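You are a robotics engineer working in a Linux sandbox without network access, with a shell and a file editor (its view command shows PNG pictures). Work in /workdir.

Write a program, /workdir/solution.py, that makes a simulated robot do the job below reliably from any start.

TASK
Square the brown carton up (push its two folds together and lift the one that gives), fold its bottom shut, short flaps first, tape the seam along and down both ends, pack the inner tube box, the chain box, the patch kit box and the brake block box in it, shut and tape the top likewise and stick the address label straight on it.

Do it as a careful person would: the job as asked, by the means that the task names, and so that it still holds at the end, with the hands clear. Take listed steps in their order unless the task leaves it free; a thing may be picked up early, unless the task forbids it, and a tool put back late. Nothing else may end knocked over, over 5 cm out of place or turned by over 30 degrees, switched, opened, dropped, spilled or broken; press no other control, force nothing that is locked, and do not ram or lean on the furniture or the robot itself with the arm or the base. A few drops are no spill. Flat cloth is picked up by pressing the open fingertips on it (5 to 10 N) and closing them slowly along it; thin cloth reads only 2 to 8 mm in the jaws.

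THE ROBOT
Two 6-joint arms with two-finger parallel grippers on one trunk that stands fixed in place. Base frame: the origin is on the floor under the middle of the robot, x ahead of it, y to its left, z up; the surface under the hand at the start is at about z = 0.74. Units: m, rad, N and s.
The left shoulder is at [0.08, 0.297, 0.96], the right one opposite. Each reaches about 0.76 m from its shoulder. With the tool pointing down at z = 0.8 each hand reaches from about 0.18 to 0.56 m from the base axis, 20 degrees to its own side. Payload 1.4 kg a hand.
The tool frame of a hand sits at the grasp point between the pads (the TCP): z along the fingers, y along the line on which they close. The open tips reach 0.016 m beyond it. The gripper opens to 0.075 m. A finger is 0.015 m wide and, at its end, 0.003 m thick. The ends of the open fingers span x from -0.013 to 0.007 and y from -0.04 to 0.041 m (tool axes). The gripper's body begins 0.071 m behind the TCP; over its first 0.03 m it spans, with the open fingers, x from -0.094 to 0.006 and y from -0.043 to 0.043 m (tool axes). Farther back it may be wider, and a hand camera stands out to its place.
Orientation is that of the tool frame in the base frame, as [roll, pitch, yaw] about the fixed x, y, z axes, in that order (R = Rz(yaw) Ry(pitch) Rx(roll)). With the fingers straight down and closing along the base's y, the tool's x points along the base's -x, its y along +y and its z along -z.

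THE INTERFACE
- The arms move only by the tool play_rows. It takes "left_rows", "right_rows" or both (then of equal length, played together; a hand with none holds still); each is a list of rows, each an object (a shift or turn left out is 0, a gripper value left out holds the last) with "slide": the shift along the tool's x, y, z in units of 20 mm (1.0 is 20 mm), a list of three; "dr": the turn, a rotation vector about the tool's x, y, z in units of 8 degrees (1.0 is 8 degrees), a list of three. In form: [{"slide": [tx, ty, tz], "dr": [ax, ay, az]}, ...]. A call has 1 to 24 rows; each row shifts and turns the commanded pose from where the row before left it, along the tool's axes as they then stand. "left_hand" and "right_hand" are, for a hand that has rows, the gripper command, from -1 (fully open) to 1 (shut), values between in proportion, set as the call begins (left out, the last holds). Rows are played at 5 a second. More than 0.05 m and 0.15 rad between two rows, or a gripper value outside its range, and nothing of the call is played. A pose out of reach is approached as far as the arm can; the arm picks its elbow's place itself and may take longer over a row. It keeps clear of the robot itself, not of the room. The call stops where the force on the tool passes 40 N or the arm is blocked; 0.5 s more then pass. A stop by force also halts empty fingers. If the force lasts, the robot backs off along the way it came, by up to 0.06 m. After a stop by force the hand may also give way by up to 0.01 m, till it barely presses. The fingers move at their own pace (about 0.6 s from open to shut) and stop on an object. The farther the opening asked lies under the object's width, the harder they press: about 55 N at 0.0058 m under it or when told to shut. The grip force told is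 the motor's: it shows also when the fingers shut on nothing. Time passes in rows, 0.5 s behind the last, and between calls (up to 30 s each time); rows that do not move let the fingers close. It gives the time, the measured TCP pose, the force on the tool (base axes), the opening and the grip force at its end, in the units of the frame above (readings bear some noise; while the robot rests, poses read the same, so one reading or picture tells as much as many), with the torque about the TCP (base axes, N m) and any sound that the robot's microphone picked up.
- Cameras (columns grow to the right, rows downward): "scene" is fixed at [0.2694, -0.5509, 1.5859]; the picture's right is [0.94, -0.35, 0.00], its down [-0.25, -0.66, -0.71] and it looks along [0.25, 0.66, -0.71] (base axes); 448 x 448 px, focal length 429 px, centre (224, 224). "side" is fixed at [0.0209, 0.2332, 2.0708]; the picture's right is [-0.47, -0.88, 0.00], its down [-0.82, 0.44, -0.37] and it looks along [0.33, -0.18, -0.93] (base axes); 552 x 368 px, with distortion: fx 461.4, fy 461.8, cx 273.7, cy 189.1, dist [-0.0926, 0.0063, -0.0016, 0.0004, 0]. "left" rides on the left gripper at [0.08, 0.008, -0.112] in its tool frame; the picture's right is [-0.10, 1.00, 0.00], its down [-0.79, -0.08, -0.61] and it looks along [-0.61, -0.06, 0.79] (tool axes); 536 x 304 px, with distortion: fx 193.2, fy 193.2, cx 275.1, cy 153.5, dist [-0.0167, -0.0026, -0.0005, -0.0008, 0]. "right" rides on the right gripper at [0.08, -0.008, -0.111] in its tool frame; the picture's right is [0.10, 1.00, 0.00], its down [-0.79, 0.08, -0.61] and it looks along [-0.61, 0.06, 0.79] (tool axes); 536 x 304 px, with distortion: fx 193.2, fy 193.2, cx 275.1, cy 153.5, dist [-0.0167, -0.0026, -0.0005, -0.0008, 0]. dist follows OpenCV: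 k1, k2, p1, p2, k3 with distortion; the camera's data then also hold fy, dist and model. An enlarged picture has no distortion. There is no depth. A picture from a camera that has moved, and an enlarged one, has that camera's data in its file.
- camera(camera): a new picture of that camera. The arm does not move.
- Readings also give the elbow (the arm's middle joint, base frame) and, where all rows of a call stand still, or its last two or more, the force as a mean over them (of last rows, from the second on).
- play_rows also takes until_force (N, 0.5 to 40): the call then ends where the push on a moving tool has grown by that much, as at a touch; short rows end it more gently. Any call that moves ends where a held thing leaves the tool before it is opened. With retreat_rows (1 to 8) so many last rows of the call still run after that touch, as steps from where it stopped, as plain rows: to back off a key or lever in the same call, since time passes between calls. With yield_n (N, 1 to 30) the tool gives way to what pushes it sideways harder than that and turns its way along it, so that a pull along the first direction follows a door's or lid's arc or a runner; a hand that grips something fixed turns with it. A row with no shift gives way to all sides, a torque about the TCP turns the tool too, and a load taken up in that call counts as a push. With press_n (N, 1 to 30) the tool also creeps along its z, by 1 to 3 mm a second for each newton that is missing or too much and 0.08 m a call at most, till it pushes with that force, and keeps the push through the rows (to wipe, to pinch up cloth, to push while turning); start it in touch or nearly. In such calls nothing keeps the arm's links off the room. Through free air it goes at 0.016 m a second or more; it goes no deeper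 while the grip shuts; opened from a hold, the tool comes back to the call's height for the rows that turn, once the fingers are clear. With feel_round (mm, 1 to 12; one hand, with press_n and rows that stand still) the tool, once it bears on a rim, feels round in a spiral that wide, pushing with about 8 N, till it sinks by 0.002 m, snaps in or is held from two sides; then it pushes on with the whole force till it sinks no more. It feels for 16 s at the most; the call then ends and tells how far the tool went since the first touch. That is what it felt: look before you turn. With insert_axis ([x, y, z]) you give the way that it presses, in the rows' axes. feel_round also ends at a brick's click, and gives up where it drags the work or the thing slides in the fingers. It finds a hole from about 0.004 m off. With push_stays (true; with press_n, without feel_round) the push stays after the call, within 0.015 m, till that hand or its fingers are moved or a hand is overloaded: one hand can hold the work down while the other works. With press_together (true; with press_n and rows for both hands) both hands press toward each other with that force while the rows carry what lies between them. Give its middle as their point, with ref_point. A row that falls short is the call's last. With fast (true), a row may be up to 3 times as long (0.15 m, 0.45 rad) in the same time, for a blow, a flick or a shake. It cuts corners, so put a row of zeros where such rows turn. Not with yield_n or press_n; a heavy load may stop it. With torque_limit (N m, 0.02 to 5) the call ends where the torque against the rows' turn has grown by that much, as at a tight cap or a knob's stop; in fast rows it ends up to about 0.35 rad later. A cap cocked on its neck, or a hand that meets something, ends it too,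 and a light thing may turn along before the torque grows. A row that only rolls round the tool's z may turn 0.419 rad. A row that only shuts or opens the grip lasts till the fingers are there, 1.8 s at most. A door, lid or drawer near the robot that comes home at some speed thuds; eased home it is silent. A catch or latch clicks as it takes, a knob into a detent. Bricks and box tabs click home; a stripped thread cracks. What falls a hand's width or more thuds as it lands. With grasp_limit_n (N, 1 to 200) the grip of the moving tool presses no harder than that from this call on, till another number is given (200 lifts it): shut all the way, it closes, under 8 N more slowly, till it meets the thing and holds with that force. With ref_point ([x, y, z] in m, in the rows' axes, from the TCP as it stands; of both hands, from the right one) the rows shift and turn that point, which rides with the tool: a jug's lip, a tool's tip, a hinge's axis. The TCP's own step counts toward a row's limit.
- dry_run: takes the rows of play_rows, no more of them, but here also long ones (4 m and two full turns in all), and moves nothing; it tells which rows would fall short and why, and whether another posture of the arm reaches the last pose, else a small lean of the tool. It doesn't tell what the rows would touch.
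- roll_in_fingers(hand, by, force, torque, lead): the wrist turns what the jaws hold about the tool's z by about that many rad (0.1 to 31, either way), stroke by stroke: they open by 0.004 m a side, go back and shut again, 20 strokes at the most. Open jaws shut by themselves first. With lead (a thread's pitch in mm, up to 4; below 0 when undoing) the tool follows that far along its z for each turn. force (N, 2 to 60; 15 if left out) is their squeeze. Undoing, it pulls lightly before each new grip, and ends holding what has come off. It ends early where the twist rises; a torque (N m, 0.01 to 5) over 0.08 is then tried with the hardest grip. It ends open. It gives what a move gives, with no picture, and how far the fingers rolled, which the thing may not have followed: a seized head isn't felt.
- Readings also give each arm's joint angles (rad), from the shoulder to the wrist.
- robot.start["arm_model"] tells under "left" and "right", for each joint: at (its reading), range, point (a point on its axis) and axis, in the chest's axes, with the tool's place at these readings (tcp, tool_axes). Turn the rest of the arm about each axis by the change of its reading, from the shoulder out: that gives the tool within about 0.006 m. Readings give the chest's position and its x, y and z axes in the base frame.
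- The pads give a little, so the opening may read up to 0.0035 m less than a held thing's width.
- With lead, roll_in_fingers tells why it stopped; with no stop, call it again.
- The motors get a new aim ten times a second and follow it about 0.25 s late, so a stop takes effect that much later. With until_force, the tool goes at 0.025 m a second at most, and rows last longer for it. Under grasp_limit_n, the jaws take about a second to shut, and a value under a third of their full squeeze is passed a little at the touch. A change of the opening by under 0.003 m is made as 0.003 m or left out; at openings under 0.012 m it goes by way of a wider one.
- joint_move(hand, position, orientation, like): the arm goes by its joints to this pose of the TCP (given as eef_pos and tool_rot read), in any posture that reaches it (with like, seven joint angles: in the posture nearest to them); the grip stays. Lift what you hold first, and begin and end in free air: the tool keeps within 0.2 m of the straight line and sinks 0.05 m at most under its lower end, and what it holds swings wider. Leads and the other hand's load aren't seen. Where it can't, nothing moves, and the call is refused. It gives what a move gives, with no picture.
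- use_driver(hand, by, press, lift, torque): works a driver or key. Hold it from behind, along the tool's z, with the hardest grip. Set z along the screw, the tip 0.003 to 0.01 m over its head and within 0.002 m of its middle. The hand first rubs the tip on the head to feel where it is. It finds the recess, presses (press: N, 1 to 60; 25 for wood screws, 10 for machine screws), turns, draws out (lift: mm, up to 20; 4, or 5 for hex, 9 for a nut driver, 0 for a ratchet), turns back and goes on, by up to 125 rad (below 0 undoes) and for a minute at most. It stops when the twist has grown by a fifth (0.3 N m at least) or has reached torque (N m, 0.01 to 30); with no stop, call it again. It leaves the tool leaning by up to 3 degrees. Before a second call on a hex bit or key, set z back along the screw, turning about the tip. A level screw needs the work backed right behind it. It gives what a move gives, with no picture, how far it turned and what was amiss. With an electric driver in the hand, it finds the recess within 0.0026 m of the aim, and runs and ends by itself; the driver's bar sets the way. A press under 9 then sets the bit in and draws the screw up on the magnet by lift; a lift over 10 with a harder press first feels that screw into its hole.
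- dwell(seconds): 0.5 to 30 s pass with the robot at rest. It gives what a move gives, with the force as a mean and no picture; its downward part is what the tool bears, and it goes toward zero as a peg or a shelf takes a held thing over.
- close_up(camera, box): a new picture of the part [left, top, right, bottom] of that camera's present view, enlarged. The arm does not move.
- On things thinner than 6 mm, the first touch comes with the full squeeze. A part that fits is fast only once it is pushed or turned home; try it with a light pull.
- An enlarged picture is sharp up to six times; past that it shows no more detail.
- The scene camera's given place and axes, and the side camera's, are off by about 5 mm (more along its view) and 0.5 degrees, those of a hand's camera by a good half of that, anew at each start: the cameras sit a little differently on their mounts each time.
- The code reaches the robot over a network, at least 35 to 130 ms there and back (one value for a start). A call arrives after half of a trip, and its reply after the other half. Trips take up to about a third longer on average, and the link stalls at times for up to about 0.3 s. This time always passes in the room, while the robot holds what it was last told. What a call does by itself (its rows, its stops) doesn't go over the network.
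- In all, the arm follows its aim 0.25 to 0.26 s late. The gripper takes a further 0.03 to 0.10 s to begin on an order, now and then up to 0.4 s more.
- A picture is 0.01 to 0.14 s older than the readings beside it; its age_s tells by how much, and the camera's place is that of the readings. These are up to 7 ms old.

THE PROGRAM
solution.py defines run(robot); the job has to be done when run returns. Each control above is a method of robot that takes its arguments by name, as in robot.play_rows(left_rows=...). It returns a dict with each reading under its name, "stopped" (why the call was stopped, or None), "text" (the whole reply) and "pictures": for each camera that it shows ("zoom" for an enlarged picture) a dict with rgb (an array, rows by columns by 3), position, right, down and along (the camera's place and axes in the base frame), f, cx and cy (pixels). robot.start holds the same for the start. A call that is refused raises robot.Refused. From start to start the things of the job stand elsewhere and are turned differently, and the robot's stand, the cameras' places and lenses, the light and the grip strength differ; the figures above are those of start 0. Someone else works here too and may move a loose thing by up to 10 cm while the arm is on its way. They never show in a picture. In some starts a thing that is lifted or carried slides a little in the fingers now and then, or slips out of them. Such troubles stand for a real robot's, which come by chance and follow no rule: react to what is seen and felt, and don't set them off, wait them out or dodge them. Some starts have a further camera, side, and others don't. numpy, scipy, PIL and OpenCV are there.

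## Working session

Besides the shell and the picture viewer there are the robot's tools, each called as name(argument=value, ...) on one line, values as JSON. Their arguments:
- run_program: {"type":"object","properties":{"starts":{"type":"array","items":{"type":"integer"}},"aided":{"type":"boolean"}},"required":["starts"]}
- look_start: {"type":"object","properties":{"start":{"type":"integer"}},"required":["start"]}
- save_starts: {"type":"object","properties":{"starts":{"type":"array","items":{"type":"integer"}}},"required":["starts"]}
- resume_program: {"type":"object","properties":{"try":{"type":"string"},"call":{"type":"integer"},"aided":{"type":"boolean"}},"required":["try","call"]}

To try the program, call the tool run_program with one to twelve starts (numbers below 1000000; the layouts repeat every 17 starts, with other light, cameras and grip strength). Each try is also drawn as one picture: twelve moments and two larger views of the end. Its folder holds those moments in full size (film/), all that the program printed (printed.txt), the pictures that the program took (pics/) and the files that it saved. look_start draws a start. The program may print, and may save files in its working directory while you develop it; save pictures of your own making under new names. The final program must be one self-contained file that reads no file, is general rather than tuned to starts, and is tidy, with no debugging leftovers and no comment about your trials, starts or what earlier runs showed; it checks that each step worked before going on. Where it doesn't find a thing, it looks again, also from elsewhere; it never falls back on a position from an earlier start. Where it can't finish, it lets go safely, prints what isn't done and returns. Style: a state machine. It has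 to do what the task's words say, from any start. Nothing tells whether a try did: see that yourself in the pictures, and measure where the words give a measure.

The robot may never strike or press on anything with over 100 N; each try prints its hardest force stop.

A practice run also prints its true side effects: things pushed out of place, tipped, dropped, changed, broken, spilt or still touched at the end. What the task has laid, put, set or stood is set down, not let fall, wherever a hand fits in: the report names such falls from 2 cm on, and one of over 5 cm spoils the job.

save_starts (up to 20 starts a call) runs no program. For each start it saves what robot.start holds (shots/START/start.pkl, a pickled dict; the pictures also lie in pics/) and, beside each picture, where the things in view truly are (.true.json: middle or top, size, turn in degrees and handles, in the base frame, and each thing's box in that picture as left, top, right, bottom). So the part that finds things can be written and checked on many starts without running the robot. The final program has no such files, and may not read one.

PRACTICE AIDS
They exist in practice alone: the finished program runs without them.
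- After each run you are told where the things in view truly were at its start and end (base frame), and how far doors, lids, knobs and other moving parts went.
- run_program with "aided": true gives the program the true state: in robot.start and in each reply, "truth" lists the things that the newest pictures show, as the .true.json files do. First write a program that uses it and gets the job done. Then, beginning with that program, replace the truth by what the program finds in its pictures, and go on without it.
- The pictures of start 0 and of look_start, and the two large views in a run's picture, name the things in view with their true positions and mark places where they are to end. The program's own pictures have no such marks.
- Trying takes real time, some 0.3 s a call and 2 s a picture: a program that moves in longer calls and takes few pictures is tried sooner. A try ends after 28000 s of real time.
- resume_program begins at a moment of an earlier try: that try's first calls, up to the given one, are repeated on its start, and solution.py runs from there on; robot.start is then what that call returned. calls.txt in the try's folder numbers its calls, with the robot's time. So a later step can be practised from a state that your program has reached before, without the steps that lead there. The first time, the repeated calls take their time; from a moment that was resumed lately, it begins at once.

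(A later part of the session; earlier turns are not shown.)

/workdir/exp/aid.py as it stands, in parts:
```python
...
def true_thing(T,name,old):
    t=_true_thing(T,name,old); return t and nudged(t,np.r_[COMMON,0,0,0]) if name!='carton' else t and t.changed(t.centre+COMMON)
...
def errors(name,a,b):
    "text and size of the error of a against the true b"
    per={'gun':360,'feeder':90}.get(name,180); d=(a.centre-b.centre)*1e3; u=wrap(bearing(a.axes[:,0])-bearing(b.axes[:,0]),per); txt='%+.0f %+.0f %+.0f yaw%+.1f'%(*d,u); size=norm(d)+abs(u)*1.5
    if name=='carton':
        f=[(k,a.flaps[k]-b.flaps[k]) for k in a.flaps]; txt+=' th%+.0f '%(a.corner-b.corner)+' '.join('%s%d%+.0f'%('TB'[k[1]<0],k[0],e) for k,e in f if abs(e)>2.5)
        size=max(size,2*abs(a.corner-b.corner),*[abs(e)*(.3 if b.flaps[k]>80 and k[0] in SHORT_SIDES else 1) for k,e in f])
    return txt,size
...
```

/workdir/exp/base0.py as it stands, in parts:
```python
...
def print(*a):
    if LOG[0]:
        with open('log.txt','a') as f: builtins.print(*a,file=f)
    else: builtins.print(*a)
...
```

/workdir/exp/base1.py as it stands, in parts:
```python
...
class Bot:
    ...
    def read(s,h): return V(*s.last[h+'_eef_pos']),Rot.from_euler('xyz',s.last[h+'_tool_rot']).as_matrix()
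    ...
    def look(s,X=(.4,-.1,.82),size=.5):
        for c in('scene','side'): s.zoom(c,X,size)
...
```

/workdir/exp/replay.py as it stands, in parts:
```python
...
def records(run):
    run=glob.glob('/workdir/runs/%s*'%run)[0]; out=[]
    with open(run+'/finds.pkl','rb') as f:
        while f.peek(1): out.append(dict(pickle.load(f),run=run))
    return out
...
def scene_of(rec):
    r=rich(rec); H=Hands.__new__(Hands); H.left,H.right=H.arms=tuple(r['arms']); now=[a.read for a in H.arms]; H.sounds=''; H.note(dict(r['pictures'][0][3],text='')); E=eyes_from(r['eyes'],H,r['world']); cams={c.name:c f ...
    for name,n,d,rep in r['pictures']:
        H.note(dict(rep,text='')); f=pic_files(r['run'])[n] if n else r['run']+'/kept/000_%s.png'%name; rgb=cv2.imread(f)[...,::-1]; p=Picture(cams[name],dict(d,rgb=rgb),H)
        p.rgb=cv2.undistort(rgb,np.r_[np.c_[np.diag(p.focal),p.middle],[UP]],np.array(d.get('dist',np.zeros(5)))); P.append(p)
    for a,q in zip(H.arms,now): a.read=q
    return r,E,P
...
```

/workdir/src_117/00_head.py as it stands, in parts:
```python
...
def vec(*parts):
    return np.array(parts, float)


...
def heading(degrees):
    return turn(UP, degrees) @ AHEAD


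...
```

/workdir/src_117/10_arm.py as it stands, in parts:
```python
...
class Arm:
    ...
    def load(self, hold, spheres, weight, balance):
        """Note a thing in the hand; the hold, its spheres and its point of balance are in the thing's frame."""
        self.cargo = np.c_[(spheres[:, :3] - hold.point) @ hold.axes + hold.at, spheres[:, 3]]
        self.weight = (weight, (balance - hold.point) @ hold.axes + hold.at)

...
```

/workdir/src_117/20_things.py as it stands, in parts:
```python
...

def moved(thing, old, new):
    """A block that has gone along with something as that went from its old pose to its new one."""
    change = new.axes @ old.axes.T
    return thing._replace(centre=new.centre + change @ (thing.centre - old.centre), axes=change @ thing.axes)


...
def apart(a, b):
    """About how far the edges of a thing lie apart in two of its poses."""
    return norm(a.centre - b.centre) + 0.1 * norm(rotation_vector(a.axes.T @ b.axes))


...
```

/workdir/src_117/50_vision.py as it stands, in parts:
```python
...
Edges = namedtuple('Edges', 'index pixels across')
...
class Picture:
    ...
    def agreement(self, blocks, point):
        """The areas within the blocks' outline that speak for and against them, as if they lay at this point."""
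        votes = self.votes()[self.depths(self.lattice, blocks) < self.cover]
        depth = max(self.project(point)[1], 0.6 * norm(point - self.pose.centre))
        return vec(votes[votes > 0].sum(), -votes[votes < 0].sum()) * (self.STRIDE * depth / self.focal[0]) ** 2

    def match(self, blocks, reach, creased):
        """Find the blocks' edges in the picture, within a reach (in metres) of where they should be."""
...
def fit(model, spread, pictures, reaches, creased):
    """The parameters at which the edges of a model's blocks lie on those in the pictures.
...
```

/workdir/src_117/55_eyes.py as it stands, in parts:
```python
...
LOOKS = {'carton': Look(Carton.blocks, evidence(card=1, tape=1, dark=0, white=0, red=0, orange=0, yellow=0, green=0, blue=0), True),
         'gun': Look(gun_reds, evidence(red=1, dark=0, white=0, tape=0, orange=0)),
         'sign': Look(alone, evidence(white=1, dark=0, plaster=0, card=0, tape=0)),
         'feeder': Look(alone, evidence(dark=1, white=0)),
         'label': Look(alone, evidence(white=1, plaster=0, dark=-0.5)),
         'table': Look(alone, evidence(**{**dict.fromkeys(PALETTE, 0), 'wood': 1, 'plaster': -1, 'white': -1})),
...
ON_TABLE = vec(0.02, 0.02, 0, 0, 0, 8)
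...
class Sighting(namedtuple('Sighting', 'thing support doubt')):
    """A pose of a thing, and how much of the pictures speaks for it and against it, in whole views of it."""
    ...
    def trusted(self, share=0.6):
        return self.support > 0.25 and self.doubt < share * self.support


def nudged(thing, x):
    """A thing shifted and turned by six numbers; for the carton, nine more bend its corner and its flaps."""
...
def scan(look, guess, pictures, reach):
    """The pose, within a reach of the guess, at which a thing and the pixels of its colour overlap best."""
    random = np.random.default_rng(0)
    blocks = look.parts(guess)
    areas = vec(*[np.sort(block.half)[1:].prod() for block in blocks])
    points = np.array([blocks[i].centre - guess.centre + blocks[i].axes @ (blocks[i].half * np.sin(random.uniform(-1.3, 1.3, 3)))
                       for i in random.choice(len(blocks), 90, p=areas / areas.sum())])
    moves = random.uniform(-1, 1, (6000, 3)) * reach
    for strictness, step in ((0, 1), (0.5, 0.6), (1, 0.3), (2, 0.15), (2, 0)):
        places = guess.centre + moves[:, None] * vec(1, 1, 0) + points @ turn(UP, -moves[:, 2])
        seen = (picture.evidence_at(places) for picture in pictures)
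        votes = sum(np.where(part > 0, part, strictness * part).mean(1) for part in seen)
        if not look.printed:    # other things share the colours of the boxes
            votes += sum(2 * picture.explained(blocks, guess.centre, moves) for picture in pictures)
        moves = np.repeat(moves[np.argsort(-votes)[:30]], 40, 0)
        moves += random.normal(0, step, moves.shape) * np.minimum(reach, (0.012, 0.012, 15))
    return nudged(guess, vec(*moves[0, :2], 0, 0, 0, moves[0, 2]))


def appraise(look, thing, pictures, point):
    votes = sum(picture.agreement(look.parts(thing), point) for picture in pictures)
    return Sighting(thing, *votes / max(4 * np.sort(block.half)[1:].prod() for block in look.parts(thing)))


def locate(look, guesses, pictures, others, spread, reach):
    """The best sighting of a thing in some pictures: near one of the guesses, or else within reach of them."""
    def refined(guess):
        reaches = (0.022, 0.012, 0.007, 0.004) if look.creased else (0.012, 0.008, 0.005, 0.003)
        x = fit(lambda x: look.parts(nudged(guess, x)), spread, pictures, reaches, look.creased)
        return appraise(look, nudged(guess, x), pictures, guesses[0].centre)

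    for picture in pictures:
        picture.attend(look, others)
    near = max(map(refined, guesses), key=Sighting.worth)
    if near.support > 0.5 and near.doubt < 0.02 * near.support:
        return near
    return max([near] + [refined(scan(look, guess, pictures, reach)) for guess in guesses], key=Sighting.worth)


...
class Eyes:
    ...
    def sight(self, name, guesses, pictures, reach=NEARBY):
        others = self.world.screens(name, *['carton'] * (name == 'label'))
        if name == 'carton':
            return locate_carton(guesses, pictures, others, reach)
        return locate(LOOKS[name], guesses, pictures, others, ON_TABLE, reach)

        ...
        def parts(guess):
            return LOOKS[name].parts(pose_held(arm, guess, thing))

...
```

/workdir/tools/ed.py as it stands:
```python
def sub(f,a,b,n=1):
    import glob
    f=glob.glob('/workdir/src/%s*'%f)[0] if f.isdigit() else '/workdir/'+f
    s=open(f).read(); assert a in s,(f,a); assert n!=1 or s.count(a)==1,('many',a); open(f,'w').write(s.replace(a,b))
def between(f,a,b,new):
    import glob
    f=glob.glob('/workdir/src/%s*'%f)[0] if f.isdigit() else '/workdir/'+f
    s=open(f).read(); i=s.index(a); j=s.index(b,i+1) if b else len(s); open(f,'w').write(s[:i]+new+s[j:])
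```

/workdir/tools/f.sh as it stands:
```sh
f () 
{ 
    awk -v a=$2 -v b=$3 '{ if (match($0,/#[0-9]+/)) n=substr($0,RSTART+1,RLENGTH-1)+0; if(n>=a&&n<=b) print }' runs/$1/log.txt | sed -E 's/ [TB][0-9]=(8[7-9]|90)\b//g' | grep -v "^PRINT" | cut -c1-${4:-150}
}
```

```bash
cd /workdir; source tools/f.sh; f 117_start119 560 630 170; echo; f 117_start122 750 790 170;  f 117_start122 895 930 170; echo; f 117_start120 825 905 170
```

```text
#563 take_box brake block box [0.489 0.399 0.755] -27 | off 5 slr 1.27/0.18 0s -2 +1 +0 yaw-0.9 
#570 held brake block box slid [ 0.  1. -4.] [-0.   0.1  0.1] -4 +2 +4 yaw-0.8 tilt+0.2 | -3 +1 -0 yaw-0.7 tilt+0.2 |
   felt 18.1
#587 put_down brake block box [0.361 0.12  0.755] -1 | off 2 sl 0.52/0.06 0s -4 +1 +0 yaw-0.6 
=== #587 pack t=946 cpu=112 
#594 take_box brake block box [0.311 0.102 0.755] -2 | off 56 sr 1.16/0.16 0s -3 +2 +0 yaw-1.1 
#602 take_box brake block box [0.309 0.102 0.755] -2 | off 2 sl 0.11/0.12 0s -5 +2 +0 yaw-1.3 
TROUBLE the brake block box is not to be seen #602 ['pack:2636', 'take_box:2602', 'approach:2091', 'find:1897']
l [0.313 0.1   0.802] err [ 3 -2 -1] dq [ 0.   0.3 -0.9  0.1  0.2 -0.4] F [1.3 0.  1.7] w 0.0655
r [ 0.247 -0.293  1.193] err [-6  0 -3] dq [ 0.6  1.1 -1.3  0.7 -0.5  0.2] F [-0.1  0.1 -0.1] w 0.0644
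=== #602 take_stock t=973 cpu=115 
#621 take_stock carton 0.393 -0.090 0.792 u86 z1.00 th88 | off 2 lslr 13.58/1.47 6s -5 +2 +0 yaw-0.2 th+1 T1+3 
#621 take_stock gun [ 0.417 -0.475  0.769] 45 | off 7 lslr 3.27/0.03 0s  
#621 take_stock brake block box [0.31  0.101 0.755] -2 | off 2 lslr 2.51/0.18 1s -4 +1 +0 yaw-0.7 
=== #621 pack t=1022 cpu=125 
#627 take_box brake block box [0.31  0.102 0.755] -3 | off 3 sl 0.13/0.12 0s -4 +2 +0 yaw-1.8 
TROUBLE the brake block box is not to be seen #627 ['pack:2636', 'take_box:2602', 'approach:2091', 'find:1897']
l [0.311 0.102 0.801] err [ 1  1 -2] dq [-0.1 -0.2 -1.   0.3  0.6  0.2] F [2.4 0.4 3.9] w 0.0655
r [ 0.249 -0.295  1.194] err [-5 -2 -2] dq [ 1.3  1.  -0.8  0.4 -0.7  1.6] F [ 1.1  0.8 -1.6] w 0.0644
=== #627 take_stock t=1039 cpu=128 

#750 take_box brake block box [0.505 0.156 0.755] -72 | off 4 slr 0.88/0.19 0s -4 +0 +0 yaw+0.2 
#757 held brake block box slid [1. 1. 0.] [-0.   0.3  0.1] -5 -3 +1 yaw+0.1 tilt-0.8 | -4 -3 +1 yaw+0.2 tilt-0.9 |
   felt 15.5
#774 put_down brake block box [0.36  0.119 0.755] -151 | off 2 sl 0.13/0.15 0s -4 -3 +0 yaw+0.4 
TROUBLE the brake block box is not to be seen #774 ['pack:2638', 'put_down:2143', 'find:1897']
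l [0.356 0.118 0.834] err [-3 -3  1] dq [ 0.5  0.3 -1.4  1.4 -0.1  0.3] F [3.7 3.  6.4] w 0.0659
r [ 0.301 -0.297  1.182] err [-1  2  0] dq [-1.7  0.8 -1.2  1.9  0.8 -0.5] F [-1.6 -0.7  0.6] w 0.0648
=== #774 take_stock t=1320 cpu=144 
#901 hold_seam carton 0.395 -0.091 0.792 u83 z1.00 th88 | off 6 slr 4.87/0.13 1s -2 -1 +0 yaw+0.9 th+1  
=== #901 tape t=1529 cpu=171 
#908 take_gun gun [ 0.432 -0.605  0.769] 19 | off 6 slr 0.65/0.41 0s +5 -2 +0 yaw+1.4 
TROUBLE the gun is not to be seen #908 ['tape:2527', 'take_gun:2189', 'approach:2091', 'find:1897']
l [ 0.386 -0.025  0.84 ] err [-8 -1 -5] dq [0.5 1.9 0.3 1.  1.8 1.1] F [  1.5   0.8 -12. ] w 0.0475
r [ 0.378 -0.639  0.837] err [1 0 0] dq [-0.7 -0.2  0.   0.5 -0.8 -1.2] F [-2.4 -0.7  3.6] w 0.0548
=== #908 take_stock t=1543 cpu=176 
#929 take_stock carton 0.398 -0.091 0.792 u83 z1.00 th88 T1=53 T3=53 | off 4 lslr 14.51/0.39 3s -2 -1 +0 yaw+1.0 th+0  
#929 take_stock gun [ 0.426 -0.61   0.769] 19 | off 9 lslr 0.51/0.00 0s  
=== #929 fold_again t=1599 cpu=183 
=== #929 hold_seam t=1599 cpu=183 

#829 hold_seam carton 0.392 -0.092 0.792 u84 z1.00 th90 | off 5 slr 4.70/0.10 1s -1 +2 +0 yaw+0.3 th+0  
=== #829 tape t=1400 cpu=165 
#837 take_gun gun [ 0.366 -0.491  0.769] 27 | off 1 slr 0.87/0.65 0s +8 -4 +0 yaw+1.1 <<<<11
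TROUBLE the gun is not to be seen #837 ['tape:2527', 'take_gun:2189', 'approach:2091', 'find:1897']
l [ 0.386 -0.018  0.839] err [-7  3 -6] dq [0.1 1.8 0.3 0.7 1.7 0.1] F [  1.    0.3 -11.9] w 0.0475
r [ 0.319 -0.533  0.837] err [-1  1  0] dq [-0.  -0.1 -0.1  0.8  0.2 -0.8] F [-0.5  0.5  1.6] w 0.0547
=== #837 take_stock t=1416 cpu=169 
#859 take_stock carton 0.392 -0.092 0.792 u84 z1.00 th90 T1=52 T3=52 | off 2 lslr 14.88/0.41 5s -1 -0 +0 yaw+0.8 th+0  
#859 take_stock gun [ 0.361 -0.49   0.769] 28 | off 7 lslr 0.93/0.08 1s  
=== #859 fold_again t=1478 cpu=178 
=== #859 hold_seam t=1478 cpu=178 
#870 hold_seam carton 0.392 -0.092 0.792 u84 z1.00 th90 | off 3 sl 4.10/0.10 1s -1 +2 +0 yaw+0.2 th+0  
=== #870 tape t=1500 cpu=179 
#876 take_gun gun [ 0.366 -0.491  0.769] 27 | off 7 slr 0.81/0.64 0s +8 -5 +0 yaw+1.3 <<<<11
TROUBLE the gun is not to be seen #876 ['tape:2527', 'take_gun:2189', 'approach:2091', 'find:1897']
l [ 0.391 -0.016  0.838] err [-6  6 -7] dq [0.1 1.6 0.6 1.2 1.7 0.1] F [  0.6  -0.1 -11.6] w 0.0460
r [ 0.316 -0.533  0.837] err [0 1 0] dq [ 0.1 -0.1 -0.1  0.8 -0.8  0.3] F [-1.  -0.3  1.5] w 0.0547
=== #876 take_stock t=1513 cpu=182 
#897 take_stock carton 0.392 -0.092 0.792 u84 z1.00 th90 T1=52 T3=52 | off 3 lslr 14.86/0.41 3s -1 -0 +0 yaw+0.8 th+0  
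#897 take_stock gun [ 0.393 -0.496  0.769] 54 | off 78 lslr 0.33/0.04 1s  
=== #897 lay_gun_ready t=1575 cpu=188 
#902 take_gun gun [ 0.368 -0.49   0.769] 27 | off 73 sr 0.70/0.01 0s +10 -3 +0 yaw+1.2 <<<<13
```

```bash
cd /workdir; cat src/50_vision.py; cat exp/see.py; cat exp/ev.py
```

```text
# ---------------------------------------------------------------- pictures

# Colours as (warmth, greenness, lightness); the first two count from the card's, the last from the table's.
PALETTE = {'card': (0, 0, 0.1), 'wood': (-0.23, -0.02, 0), 'plaster': (-0.35, -0.04, 0.25),
           'white': (-0.42, -0.05, 0.7), 'dark': (-0.42, -0.05, -0.6), 'blue': (-1.05, -0.09, -0.1),
           'green': (-0.45, 0.33, 0), 'yellow': (0.5, 0.32, 0), 'red': (0.4, -0.37, 0),
           'tape': (0.42, 0.06, 0), 'orange': (0.72, -0.03, 0.1)}

Look = namedtuple('Look', 'parts evidence creased printed', defaults=(False, False))
Look.__doc__ = "How a thing shows: its blocks at a pose, and how much each colour speaks for it."
Edges = namedtuple('Edges', 'index pixels across')


def evidence(**weights):
    return vec(*[weights.get(name, -1) for name in PALETTE])


def colours_of(rgb):
    red, green, blue = np.moveaxis(np.log(cv2.GaussianBlur(np.float32(rgb), (0, 0), 0.7) + 8), -1, 0)
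    return np.stack([red - blue, green - (red + blue) / 2, (red + green + blue) / 3], -1)


def tint_of(colours):
    """The colour of card to a camera, from where the peaks of card, wood and grey things lie."""
    warmth = max(np.arange(0.3, 0.68, 0.01), key=lambda card: sum(
        np.sum(np.abs(colours[:, 0] - card - PALETTE[name][0]) < 0.03) ** 0.5 for name in ('card', 'wood', 'dark')))
    return np.median(colours[np.abs(colours[:, 0] - warmth) < 0.05], 0) * vec(1, 1, 0)


def depths(origins, rays, blocks):
    """How far along each ray the first of the blocks lies."""
    shape, nearest = rays.shape[:-1], np.full(rays.size // 3, np.inf)
    origins, rays = (np.float32(part).reshape(-1, 3).T for part in (origins, rays))
    for block in blocks:
        centre, axes, half = np.float32(block.centre)[:, None], np.float32(block.axes.T), np.float32(block.half)[:, None]
        slope = 1 / (axes @ rays + 1e-12)
        middle, spread = axes @ (centre - origins) * slope, half * np.abs(slope)
        enter, leave = (middle - spread).max(0), (middle + spread).min(0)
        nearest = np.where((enter > 0) & (enter < leave), np.minimum(enter, nearest), nearest)
    return nearest.reshape(shape)


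@lru_cache(maxsize=None)
def edge_pattern(half):
    """Points on the longer edges of a block, each followed by the direction of its edge."""
    rows, spacing = [], np.clip(max(half) / 8, 0.006, 0.03)
    for axis in np.flatnonzero(np.array(half) > 0.004):
        count = int(np.ceil(2 * half[axis] / spacing))
        points = np.stack(grid((2 * np.arange(count) + 1) / count - 1, (-1, 1), (-1, 1)), -1)
        rows += [[*point, *LEVEL[axis]] for point in np.roll(points, axis, 1) * half]
    return np.array(rows)


def edges_of(blocks):
    patterns = [(block, edge_pattern(tuple(block.half))) for block in blocks]
    return (np.vstack([block.centre + pattern[:, :3] @ block.axes.T for block, pattern in patterns]),
            np.vstack([pattern[:, 3:] @ block.axes.T for block, pattern in patterns]))


def pose_in(data):
    return Block(vec(*data['position']), axes_from(vec(*data['along']), vec(*data['right'])), ZERO)


class Camera:
    """The scene camera, or the one on an arm's hand."""

    def __init__(self, name, data, arm=None):
        self.name, self.arm = name, arm
        self.mount = arm and moved(pose_in(data), Block(*arm.chain(arm.read)[:2], ZERO), ORIGIN)
        self.error = np.zeros(6)    # shift and turn on its mount
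        self.tint = None


class Picture:
    """A picture, where it was taken from, and what of it the arms hide."""

    STRIDE = 4

    def __init__(self, camera, data, hands):
        self.camera, arm = camera, camera.arm
        self.focal, self.middle = vec(data['f'], data.get('fy', data['f'])), vec(data['cx'], data['cy']) - 0.5
        lens = np.r_[np.c_[np.diag(self.focal), self.middle], [UP]]
        self.colours = colours_of(cv2.undistort(data['rgb'], lens, np.array(data.get('dist', np.zeros(5)))))
        self.size = vec(*self.colours.shape[1::-1])
        self.given = pose_in(data)
        self.reading = arm and arm.joints(*moved(ORIGIN, camera.mount, self.given)[:2])
        self.place()
        self.lattice = np.stack(grid(*(np.arange(0, size, self.STRIDE) for size in self.size)), -1)
        self.arms = self.arm_depths(hands)
        self.shares = self.image = self.outline = self.cover = None

    def place(self):
        """Work out the camera's true pose from the present calibration."""
        camera, pose = self.camera, self.given
        if camera.arm:
            pose = moved(camera.mount, ORIGIN, Block(*camera.arm.aim_of(camera.arm.true_joints(self.reading))[:3]))
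        self.pose = moved(Block(camera.error[:3], rotation(camera.error[3:]), ZERO), ORIGIN, pose)

    def project(self, points):
        local = (points - self.pose.centre) @ self.pose.axes
        return self.middle + self.focal * local[..., :2] / np.maximum(local[..., 2:], 1e-3), local[..., 2]

    def rays(self, pixels):
        return ((pixels - self.middle) / self.focal) @ self.pose.axes[:, :2].T + self.pose.axes[:, 2]

    def depths(self, pixels, blocks):
        return depths(self.pose.centre, self.rays(pixels), blocks)

    def arm_depths(self, hands):
        rays, nearest = self.rays(self.lattice), np.full(len(self.lattice), 9.0)
        length = norm(rays)
        for arm in hands.arms:
            centres, radii = arm.spheres(arm.true_joints(arm.read), hands.width(arm))
            for centre, radius in zip(centres - self.pose.centre, radii + 0.005):
                along = rays @ centre / length
                inside = radius ** 2 - centre @ centre + along ** 2
                enter = (along - np.sqrt(np.abs(inside))) / length
                nearest = np.where((inside > 0) & (enter > 0.02), np.minimum(enter, nearest), nearest)
        return nearest

    def attend(self, look, others):
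        """Get ready to look for a thing that these other blocks may hide."""
        if self.shares is None:
            colours = self.colours - np.float32(self.camera.tint)
            colours[..., 2] -= np.median(np.r_[colours[np.abs(colours[..., 0] + 0.17) < 0.13][::7, 2], 4.6])
            colours = np.moveaxis(colours, -1, 0)
            gaps = np.stack([sum((weight * (part - value)) ** 2 for part, value, weight in zip(colours, colour, (1, 1.5, 0.2)))
                             for colour in PALETTE.values()])
            self.shares = (gaps + 1e-4) ** -2
            self.shares /= self.shares.sum(0)
        self.image = np.tensordot(np.float32(look.evidence), self.shares, 1)
        self.outline = self.image + 0.6 * look.printed * self.shares[list(PALETTE).index('white')]
        self.cover = np.minimum(self.arms, self.depths(self.lattice, others))

    def shows(self, pixels, depth):
        cell = np.clip(np.rint(pixels / self.STRIDE), 0, (self.size - 1) // self.STRIDE).astype(int)
        cover = self.cover.reshape(int(np.ceil(self.size[0] / self.STRIDE)), -1)[cell[..., 0], cell[..., 1]]
        return (depth > 0.02) & (depth < cover) & np.all((pixels > 1) & (pixels < self.size - 2), -1)

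    @staticmethod
    def sample(image, pixels):
        return cv2.remap(image, np.float32(pixels), None, cv2.INTER_LINEAR, borderMode=cv2.BORDER_REPLICATE)

    def evidence_at(self, points):
        pixels, depth = self.project(points)
        return self.sample(self.image, pixels) * self.shows(pixels, depth)

    def votes(self):
        return self.image[::self.STRIDE, ::self.STRIDE].T.ravel()

    def explained(self, blocks, centre, moves, count=60):
        """For each shift and turn of the blocks, the share of the pixels of their colour that they cover."""
        pixels = self.lattice[(self.votes() > 0.6) & (self.cover > self.project(centre)[1])]
        if len(pixels) < count:
            return 0
        back = turn(UP, moves[:, 2])
        rays = self.rays(np.random.default_rng(0).choice(pixels, count)) @ back
        origins = centre + (self.pose.centre - centre - moves[:, None] * vec(1, 1, 0)) @ back
        return np.isfinite(depths(origins + 0 * rays, rays, blocks)).mean(1)

    def agreement(self, blocks, point):
        """The areas within the blocks' outline that speak for and against them, as if they lay at this point."""
        votes = self.votes()[self.depths(self.lattice, blocks) < self.cover]
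        depth = max(self.project(point)[1], 0.6 * norm(point - self.pose.centre))
        return vec(votes[votes > 0].sum(), -votes[votes < 0].sum()) * (self.STRIDE * depth / self.focal[0]) ** 2

    def match(self, blocks, reach, creased):
        """Find the blocks' edges in the picture, within a reach (in metres) of where they should be."""
        points, ways = edges_of(blocks)
        pixels, depth = self.project(points)
        index = np.flatnonzero(self.shows(pixels, depth) & (depth < self.depths(pixels, blocks) + 0.002))
        pixels, depth = pixels[index], depth[index]
        along = unit(self.project(points[index] + 1e-3 * ways[index])[0] - pixels + 1e-9)
        across = along[:, ::-1] * vec(1, -1)
        if not len(index):
            return Edges(index, pixels, across)
        before, behind = (np.isfinite(self.depths(pixels + side * across, blocks)) for side in (-1, 1))
        outward, radius = before * 1.0 - behind, np.maximum(reach * self.focal[0] / depth, 3.5)
        places = np.linspace(-1.4, 1.4, 43)
        lines = pixels[:, None] + (radius[:, None] * places)[..., None] * across[:, None]
        offsets = places[:, None] - places[6:-6]
        kernel = -offsets * np.exp(-(offsets / 0.22) ** 2)
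        kernel /= np.abs(kernel).sum(0) / 2

        def steps(image):
            return np.mean([self.sample(image, lines + side * along[:, None]) for side in (-1.5, 0, 1.5)], 0) @ kernel

        light = np.tanh(np.abs(steps(self.colours[..., 2])) / 0.25)
        strength = np.maximum(outward[:, None] * steps(self.outline), 0) * (0.6 + light)
        strength += light * (outward == 0)[:, None] * (creased and reach < 0.013)
        best = np.argmax(strength * (1 - 0.4 * places[6:-6] ** 2), 1)
        near = strength ** 4 * (np.abs(np.arange(31) - best[:, None]) <= 2) + 1e-12
        found = (strength[np.arange(len(best)), best] > 0.3) & (best > 0) & (best < 30)
        pixels = pixels + (radius * (near @ places[6:-6]) / near.sum(1))[:, None] * across
        return Edges(index[found], pixels[found], (across * depth[:, None] / self.focal[0])[found])


def fit(model, spread, pictures, reaches, creased):
    """The parameters at which the edges of a model's blocks lie on those in the pictures.

    The spread tells how far each parameter is likely to be from zero.
    """
    x, moves = np.zeros(np.count_nonzero(spread)), np.diag(spread)[spread > 0]

    def misses(x):
        points = edges_of(model(x @ moves))[0]
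        return np.concatenate([dot(picture.project(points[edges.index])[0] - edges.pixels, edges.across)
                               for picture, edges in zip(pictures, found)])

    for reach in reaches:
        blocks = model(x @ moves)
        found = [picture.match(blocks, reach, creased) for picture in pictures]
        miss, step = misses(x), 0 * x
        slopes = np.array([(misses(x + 0.01 * way) - miss) / 0.01 for way in np.eye(len(x))])
        for scale in reach * vec(1, 0.5, 0.25, 0.25, 0.25):
            weight = 0.25 / (scale ** 2 + (miss + step @ slopes) ** 2)
            step = np.linalg.solve(slopes * weight @ slopes.T + np.eye(len(x)), -slopes * weight @ miss - x)
        x = x + step
    return x @ moves


exec(open('/workdir/exp/replay.py').read())
A=[];B=[]
for rec in records(sys.argv[1]):
    if rec['n'] not in eval(sys.argv[2]) or rec['kind']!='sight' or len(sys.argv)>5 and sys.argv[5] not in rec['name']: continue
    r,E,P=scene_of(rec); s=E.sight(r['name'],r['guesses'],P,*r['args']); t=true_thing(r['truth'],r['name'],r['guesses'][0]); L=LOOKS[r['name']]
    print(r['n'],s[1:],t and errors(r['name'],s.thing,t))
    for p in P:
        a,b=detail(p,(t or s.thing).centre,float(sys.argv[3]),[L.parts(s.thing)],int(sys.argv[4])); A.append(a);B.append(b)
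show(A+B,len(A))
"re-run recorded sightings: ev.py run [name] [from-to]"
exec(open('/workdir/exp/replay.py').read())
lo,hi=map(int,(sys.argv[3] if len(sys.argv)>3 else '0-9999').split('-'))
for rec in records(sys.argv[1]):
    if rec['kind']!='sight' or rec['who']=='take_in' or len(sys.argv)>2 and sys.argv[2] not in rec['name'] or not lo<=rec['n']<=hi: continue
    r,E,P=scene_of(rec); s=E.sight(r['name'],r['guesses'],P,*r['args']); t=true_thing(r['truth'],r['name'],r['guesses'][0]); txt,size=errors(r['name'],s.thing,t) if t else ('',0)
    if size>float(os.environ.get('MIN',-1)) or not s.trusted(): print(r['n'],r['who'],r['name'],'%.2f/%.2f'%s[1:],txt,'<<<' if size>8 else '')
```

```bash
cd /workdir; export OMP_NUM_THREADS=1; python3 exp/see.py 117_start120 "[837,897]" .2 230 gun; cp view/a.png view/b.png; python3 exp/see.py 117_start119 "[594,602]" .1 230
```

```text
837 (np.float64(0.8738500984656927), np.float64(0.648814744527181)) ('+8 -4 +0 yaw+1.1', np.float64(10.592672998347657))
897 (np.float64(0.33028704958898475), np.float64(0.039563123494761876)) None
594 (np.float64(1.1617036369853062), np.float64(0.16397044650708617)) ('-3 +2 +0 yaw-1.1', np.float64(5.311211861196918))
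602 (np.float64(0.1115785791100826), np.float64(0.12439631747877176)) ('-5 +2 +0 yaw-1.3', np.float64(6.961993176103797))
```

View /workdir/view/b.png

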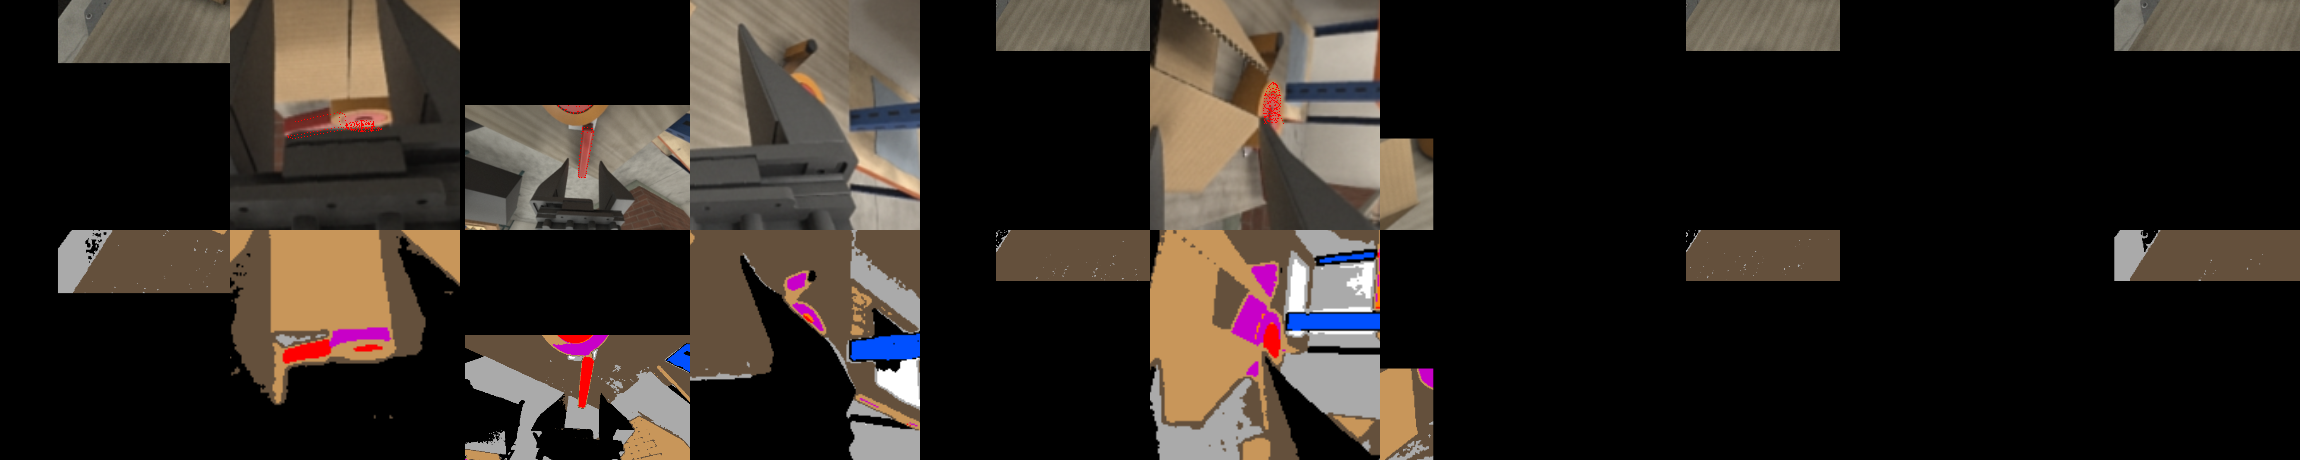

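View /workdir/view/a.png

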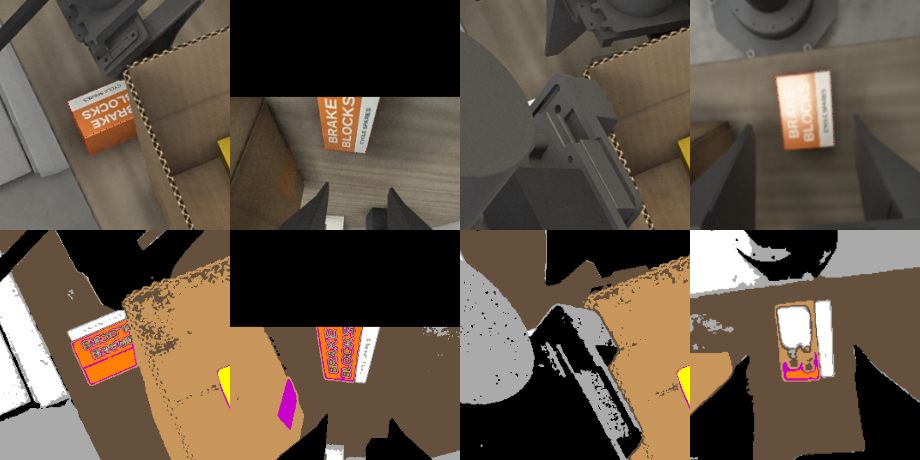

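```bash
cd /workdir/tools; python3 - <<'EOF'
from ed import *
sub('50',"Edges = namedtuple('Edges', 'index pixels across')","Edges = namedtuple('Edges', 'index pixels across share')\nEdges.__doc__ = 'Which edge points of a model were found, where, and what share of its outline they make up.'")
sub('50',"            return Edges(index, pixels, across)","            return Edges(index, pixels, across, 0)")
sub('50',"        return Edges(index[found], pixels[found], (across * depth[:, None] / self.focal[0])[found])","""        return Edges(index[found], pixels[found], (across * depth[:, None] / self.focal[0])[found],
                     np.count_nonzero(outward[found]) / (np.count_nonzero(outward) + 5))""")
EOF
cd /workdir; export OMP_NUM_THREADS=1; cat > exp/outl.py <<'EOF'
"outline share at right and at wrong places"
exec(open('/workdir/exp/replay.py').read())
rg=np.random.default_rng(0); out=[]
for run in sys.argv[2:]:
  for rec in records(run):
    if rec['kind']!='sight' or rec['who'] in('take_in','take_stock') or rec['name'] in('carton',): continue
    try: r,E,P=scene_of(rec)
    except Exception as e: continue
    name=r['name']; s=E.sight(name,r['guesses'],P,*r['args']); L=LOOKS[name]; t=true_thing(r['truth'],name,r['guesses'][0])
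    sh=lambda th:max(p.match(L.parts(th),.003,False).share for p in P)
    W=[]
    for k in range(6):
        g=nudged(s.thing,np.r_[heading(rg.uniform(0,360))*rg.uniform(.02,.1),0,0,rg.uniform(-25,25)])
        w=nudged(g,fit(lambda x:L.parts(nudged(g,x)),ON_TABLE,P,(0.012, 0.008, 0.005, 0.003),False))
        if apart(w,s.thing)>.012 and apart(w,g)<.012: W.append(round(sh(w),2))
    out.append((run,r['n'],r['who'],name,s.support,s.doubt,s.trusted(),sh(s.thing),apart(s.thing,r['guesses'][0]),errors(name,s.thing,t)[1] if t else -1,W))
pickle.dump(out,open(sys.argv[1],'wb'))
EOF
(python3 exp/outl.py /tmp/o1.pkl 117_start119 117_start120 117_start121 116_start116 116_start117 111_start111 111_start112 & python3 exp/outl.py /tmp/o2.pkl 117_start122 117_start133 117_start147 116_start118 116_start127 111_start113 111_start114 111_start115; wait); python3 - <<'EOF'
import pickle,numpy as np
o=pickle.load(open('/tmp/o1.pkl','rb'))+pickle.load(open('/tmp/o2.pkl','rb'))
for n in sorted({r[3] for r in o}):
    g=[r[7] for r in o if r[3]==n and r[6]]; w=[v for r in o if r[3]==n for v in r[10]]
    print(n,len(g),np.percentile(g,[0,5,25,50]).round(2),'wrong',len(w),np.percentile(w,[50,90,99,100]).round(2))
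for r in o:
    if not r[6] and r[2]!='take_label': print(r[:4],np.round(r[4:10],2))
EOF
```

```text
brake block box 61 [0.76 0.82 0.87 0.9 ] wrong 231 [0.07 0.29 0.55 0.62]
chain box 55 [0.49 0.51 0.86 0.9 ] wrong 150 [0.12 0.39 0.56 0.58]
gun 144 [0.82 0.84 0.9  0.92] wrong 410 [0.01 0.23 0.52 0.81]
inner tube box 38 [0.75 0.8  0.87 0.87] wrong 112 [0.15 0.3  0.53 0.67]
label 26 [0.91 0.94 0.95 0.96] wrong 60 [0.08 0.25 0.36 0.42]
patch kit box 48 [0.61 0.69 0.86 0.9 ] wrong 151 [0.02 0.28 0.55 0.67]
('117_start119', 602, 'take_box', 'brake block box') [0.11 0.12 0.   0.87 0.   6.96]
('117_start119', 627, 'take_box', 'brake block box') [0.13 0.12 0.   0.87 0.   7.03]
('117_start119', 652, 'take_box', 'brake block box') [0.1  0.09 0.   0.87 0.   5.11]
('117_start119', 677, 'take_box', 'brake block box') [0.12 0.1  0.   0.87 0.   5.67]
('117_start119', 700, 'take_box', 'brake block box') [0.13 0.09 0.   0.87 0.   5.08]
('117_start119', 723, 'take_box', 'brake block box') [0.12 0.08 0.   0.87 0.   5.65]
('117_start119', 748, 'take_box', 'brake block box') [0.13 0.11 0.   0.87 0.   5.79]
('117_start119', 771, 'take_box', 'brake block box') [0.14 0.09 0.   0.87 0.   5.42]
('117_start119', 795, 'take_box', 'brake block box') [0.12 0.09 0.   0.87 0.   6.09]
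('117_start119', 820, 'take_box', 'brake block box') [0.12 0.12 0.   0.87 0.   6.25]
('117_start119', 845, 'take_box', 'brake block box') [0.13 0.1  0.   0.87 0.   7.71]
('117_start120', 837, 'take_gun', 'gun') [ 0.87  0.65  0.    0.92  0.   10.59]
('117_start120', 876, 'take_gun', 'gun') [8.100e-01 6.400e-01 0.000e+00 9.300e-01 1.000e-02 1.142e+01]
('117_start122', 774, 'put_down', 'brake block box') [0.13 0.15 0.   0.87 0.   5.53]
('117_start122', 908, 'take_gun', 'gun') [0.65 0.41 0.   0.94 0.01 7.82]
('116_start118', 447, 'pack', 'inner tube box') [0.19 0.01 0.   0.83 0.   7.62]
('111_start113', 664, 'put_down', 'patch kit box') [0.65 0.92 0.   0.9  0.01 5.9 ]
('111_start114', 445, 'pack', 'inner tube box') [0.17 0.02 0.   0.8  0.   3.83]
```

```bash
cd /workdir/tools; python3 - <<'EOF'
from ed import *
between('55','def appraise(','def locate(','''def appraise(look, thing, pictures, point):
    """Weigh a pose by the colours within it; since glare washes these out, a clear outline counts as one more view."""
    parts = look.parts(thing)
    support, doubt = sum(picture.agreement(parts, point) for picture in pictures) / max(map(face_area, parts))
    outlined = not look.creased and any(picture.match(parts, 0.003, False).share > 0.75 for picture in pictures)
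    return Sighting(thing, support + outlined, doubt)


''')
sub('55',"    areas = vec(*[np.sort(block.half)[1:].prod() for block in blocks])","    areas = vec(*map(face_area, blocks))")
sub('20',"def moved(thing, old, new):",'''def face_area(block):
    return 4 * np.sort(block.half)[1:].prod()


def moved(thing, old, new):''')
EOF
cd /workdir; cat tools/reloc.sh; cat exp/reloc.py | head -30; source tools/f.sh;  f 117_start121 295 310 170; echo;  f 117_start121 765 830 170; echo; f 117_start122 298 345 170; echo; f 117_start147 448 462 170
```

```text
cd /workdir; export OMP_NUM_THREADS=1; (python3 exp/reloc.py 0/2 "$@" > /tmp/r0.txt 2>&1 & python3 exp/reloc.py 1/2 "$@" > /tmp/r1.txt 2>&1; wait); cat /tmp/r0.txt /tmp/r1.txt | cut -c1-120 | tail -${TAIL:-30}
"relocalisation of the carton from disturbed guesses: reloc.py part/parts every"
exec(open('/workdir/exp/replay.py').read())
part,parts=map(int,sys.argv[1].split('/')); every=int(sys.argv[2]); k=0; out=[]
if len(sys.argv)>3: exec(open(sys.argv[3]).read())
for run in sorted(os.path.basename(d[:-5]) for d in glob.glob('/workdir/runs/*/kept')):
    for rec in records(run):
        if rec['kind']!='sight' or (rec['name']=='carton')==bool(os.environ.get('SMALL')) or rec['who']=='take_in': continue
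        k+=1
        if k%every or (k//every)%parts!=part: continue
        try: r,E,P=scene_of(rec)
        except Exception: continue
        t=true_thing(r['truth'],r['name'],r['guesses'][0]); g=r['guesses'][0]
        if not t or errors(r['name'],g,t)[1]>25: continue
        rg=np.random.default_rng(k); d=rg.uniform(.03,.1)*heading(rg.uniform(0,360)); a=rg.uniform(-35,35)
        t0=time.process_time(); s=E.sight(r['name'],[nudged(g,np.r_[d,0,0,a])],P); txt,size=errors(r['name'],s.thing,t); bad=(apart(s.thing,t)>.025 if r['name']=='carton' else size>22)
        out.append((bad,s.trusted(),time.process_time()-t0))
        if bad: print(run[:3],run[-3:],r['n'],r['who'][:10],r['name'][:5],''.join(p.camera.name[0] for p in P),'%.0fmm %.0f'%(norm(d)*1e3,a),'%.2f/%.2f'%s[1:],'true %.2f/%.2f'%E.sight(r['name'],[g],P)[1:],txt[:34],flush=True)
out=np.array(out); print(len(out),'bad',out[:,0].sum(),'bad&trusted',(out[:,0]*out[:,1]).sum(),'t %.1f'%out[:,2].mean())
#298 tape_far_end carton 0.399 -0.094 0.871 u82 z-1.00 th90 | off 3 sl 4.34/0.04 0s +2 -3 -1 yaw+0.2 th-1  
   #300 None ['heard: rip']
   roll #300 [ 0.108  0.012 10.     0.5   -4.   ] [106.   1.  11.]
   roll #301 [ 0.122  0.008 10.     0.    -1.   ] [119.   2.  11.]
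   roll #302 [ 0.134 -0.015 10.     0.     0.   ] [132.   2. -17.]
   #303 None ['heard: rip']
   roll #303 [ 0.126 -0.06  16.     0.     0.   ] [132.  -1. -68.]
   #304 None ['left hand out of reach, approached as far as the arm can: row 6 (row 6: the arm would meet the other arm; short by 0.01 m and 0.0 rad)']
TROUBLE a move was cut short: left hand out of reach, approached as far as the arm can: row 6 (row 6: the arm would meet the other arm; short by 0.01 m and 0.0 rad) #306 
l [ 0.362 -0.076  0.958] err [0 0 0] dq [0. 0. 0. 0. 0. 0.] F [0. 0. 0.] w 0.0000
r [0.447 0.212 0.944] err [0 0 0] dq [0. 0. 0. 0. 0. 0.] F [-0.  0. -2.] w 0.0217
=== #306 take_stock t=543 cpu=83 
   #310 None ['heard: snap']

   roll #765 [ 0.085  0.012 20.     0.5   -4.   ] [88.  7. 11.]
#772 tape_far_end carton 0.388 -0.104 0.792 u83 z1.00 th90 | off 2 sl 3.68/0.05 0s +3 -2 +0 yaw+1.1 th+1  
   roll #774 [ 0.108  0.012 20.     0.5   -4.   ] [112.   8.  11.]
   #775 None ['heard: rip, rip']
   roll #775 [ 0.108  0.012 20.     0.5   -4.   ] [110.   8.  11.]
   roll #776 [ 0.122  0.008 20.     0.    -1.   ] [122.  10.  12.]
   roll #777 [ 0.134 -0.015 20.     0.     0.   ] [129.   8.   5.]
   roll #778 [ 0.142 -0.015 20.     0.     0.   ] [138.  10.  -5.]
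   roll #779 [ 0.152 -0.015 20.     0.     0.   ] [144.  11.  -5.]
TROUBLE the roller did not get over the edge #779 ['tape_far_end:2557']
l [ 0.342 -0.077  0.839] err [-2  4 -6] dq [-0.   1.3  1.2  2.   2.9  1.4] F [  0.3   1.3 -11.7] w 0.0000
r [0.393 0.039 0.84 ] err [-5 -7 11] dq [-0.   0.3 -0.4  2.4  0.2  1. ] F [ 0.8 -1.5 -2.5] w 0.0217
=== #779 take_stock t=1293 cpu=152 
   #781 None ['left hand out of reach, approached as far as the arm can: row 4 (row 4: the arm would meet the other arm; short by 0.006 m and 0.017 rad)']
TROUBLE the left arm has no free way #784 ['take_stock:2028', 'let_go:2171', 'stand_back:2102', 'travel:1388', 'find_route:664']
l [ 0.344 -0.081  0.863] err [0 0 0] dq [-0. -0.  0. -0.  0. -0.] F [-0. -0. -0.] w 0.0000
r [0.426 0.215 0.955] err [ -5 -13   4] dq [-0.   3.3 -6.4  0.3 -0.2 -3.7] F [ 0.  -0.3  1.4] w 0.0217
=== #784 take_stock t=1299 cpu=154 
TROUBLE the left arm has no free way #786 ['take_stock:2028', 'let_go:2171', 'stand_back:2102', 'travel:1388', 'find_route:664']
l [ 0.344 -0.082  0.863] err [0 0 0] dq [-0.  -0.   0.1 -0.   0.  -0. ] F [-0. -0.  0.] w 0.0000
r [0.422 0.214 0.97 ] err [ -6 -15   0] dq [-0.   3.3 -7.4  2.5 -0.3 -2.1] F [ 0.1 -0.2  0.1] w 0.0217
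=== #786 take_stock t=1303 cpu=156 
   #791 None ['right hand out of reach, approached as far as the arm can: row 1 (row 1: the arm is stretched; short by 0.011 m and 0.0 rad)']
TROUBLE a move was cut short: right hand out of reach, approached as far as the arm can: row 1 (row 1: the arm is stretched; short by 0.011 m and 0.0 rad) #793 ['take_sto
l [0.283 0.302 1.188] err [0 0 0] dq [-0.2 -0.  -0.   0.   0.2 -0.1] F [-0.1  0.1  0.1] w 0.0000
r [0.421 0.205 0.986] err [0 0 0] dq [0. 0. 0. 0. 0. 0.] F [ 0.   0.2 -2.3] w 0.0217
=== #793 take_stock t=1322 cpu=158 
   #796 None ['heard: snap']
#799 held gun slid [-5. -0. -3.] [0.2 0.3 0.2] +4 -5 +2 yaw+0.1 tilt+0.1 | +8 -3 -1 yaw+0.3 tilt+0.4 |
   felt 9.5
#817 put_down gun [ 0.373 -0.436  0.769] 39 | off 23 sr 0.67/0.05 0s +7 -2 +0 yaw+1.3 <<<<9

   #298 None ['heard: rip']
   roll #298 [ 0.085  0.012  5.     0.5   -4.   ] [88. -2. 14.]
#302 tape_far_end carton 0.395 -0.092 0.871 u79 z-1.00 th88 T0=-6 | off 1 sl 4.06/0.03 0s -2 -2 -1 yaw+0.5 th-1  
   #304 None ['heard: rip']
   roll #304 [ 0.108  0.012  5.     0.5   -4.   ] [107.  -0.  14.]
   roll #305 [ 0.122  0.008  5.     0.    -1.   ] [123.   2.   8.]
   roll #306 [ 0.134 -0.015  5.     0.     0.   ] [133.   1. -13.]
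   #307 None ['right hand out of reach, approached as far as the arm can: row 2 (row 2: the arm would meet the other arm; short by 0.007 m and 0.035 rad)']
TROUBLE a move was cut short: right hand out of reach, approached as far as the arm can: row 2 (row 2: the arm would meet the other arm; short by 0.007 m and 0.035 rad) #
l [ 0.345 -0.102  0.939] err [0 0 0] dq [ 0.   0.1 -0.1  0.1  0.   0. ] F [ 0.   0.1 -0.1] w 0.0000
r [0.454 0.229 0.955] err [0 0 0] dq [0. 0. 0. 0. 0. 0.] F [-0.   0.  -2.1] w 0.0219
=== #309 take_stock t=533 cpu=84 
   #314 None ['right hand out of reach, approached as far as the arm can: row 16 (row 16: the arm is stretched; short by 0.011 m and 0.035 rad)', 'heard: snap']
TROUBLE a move was cut short: right hand out of reach, approached as far as the arm can: row 16 (row 16: the arm is stretched; short by 0.011 m and 0.035 rad) #316 ['take
l [0.276 0.304 1.192] err [0 0 0] dq [0. 0. 0. 0. 0. 0.] F [0. 0. 0.] w 0.0000
r [0.696 0.012 1.059] err [0 0 0] dq [0. 0. 0. 0. 0. 0.] F [ 0.3  0.2 -1.7] w 0.0219
=== #316 take_stock t=547 cpu=85 
#321 held gun slid [-3. -0. -2.] [-0.1  4.7 -1.1] +6 -1 +8 yaw+2.3 tilt-5.6 | +8 -1 +1 yaw+1.2 tilt-1.1 |
   felt 16.2
#340 put_down gun [ 0.43  -0.601  0.769] 20 | off 3 sr 0.58/0.01 0s +6 +0 +0 yaw+1.2 <<<<8

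#452 tape_far_end carton 0.402 -0.093 0.871 u85 z-1.00 th89 T0=-7 T1=4 | off 3 sl 4.09/0.03 0s -4 +3 -1 yaw-0.6 th+0  
   #454 None ['heard: rip']
   roll #454 [ 0.108  0.012  5.     0.5   -4.   ] [107.   2.  11.]
   roll #455 [ 0.122  0.008  5.     0.    -1.   ] [121.   2.   8.]
   roll #456 [ 0.134 -0.015  5.     0.     0.   ] [132.   4. -17.]
   #457 None ['heard: rip']
   roll #457 [ 0.126 -0.06  11.     0.     0.   ] [130.   2. -67.]
   #458 None ['left hand out of reach, approached as far as the arm can: row 5 (row 5: the arm would meet the other arm; short by 0.009 m and 0.0 rad)']
TROUBLE a move was cut short: left hand out of reach, approached as far as the arm can: row 5 (row 5: the arm would meet the other arm; short by 0.009 m and 0.0 rad) #460
l [ 0.355 -0.071  0.952] err [0 0 0] dq [-0.  -0.   0.1 -0.   0.  -0. ] F [-0.  -0.  -0.1] w 0.0000
r [0.429 0.226 0.928] err [0 0 0] dq [0. 0. 0. 0. 0. 0.] F [-0.   0.  -1.9] w 0.0220
=== #460 take_stock t=748 cpu=98 
```

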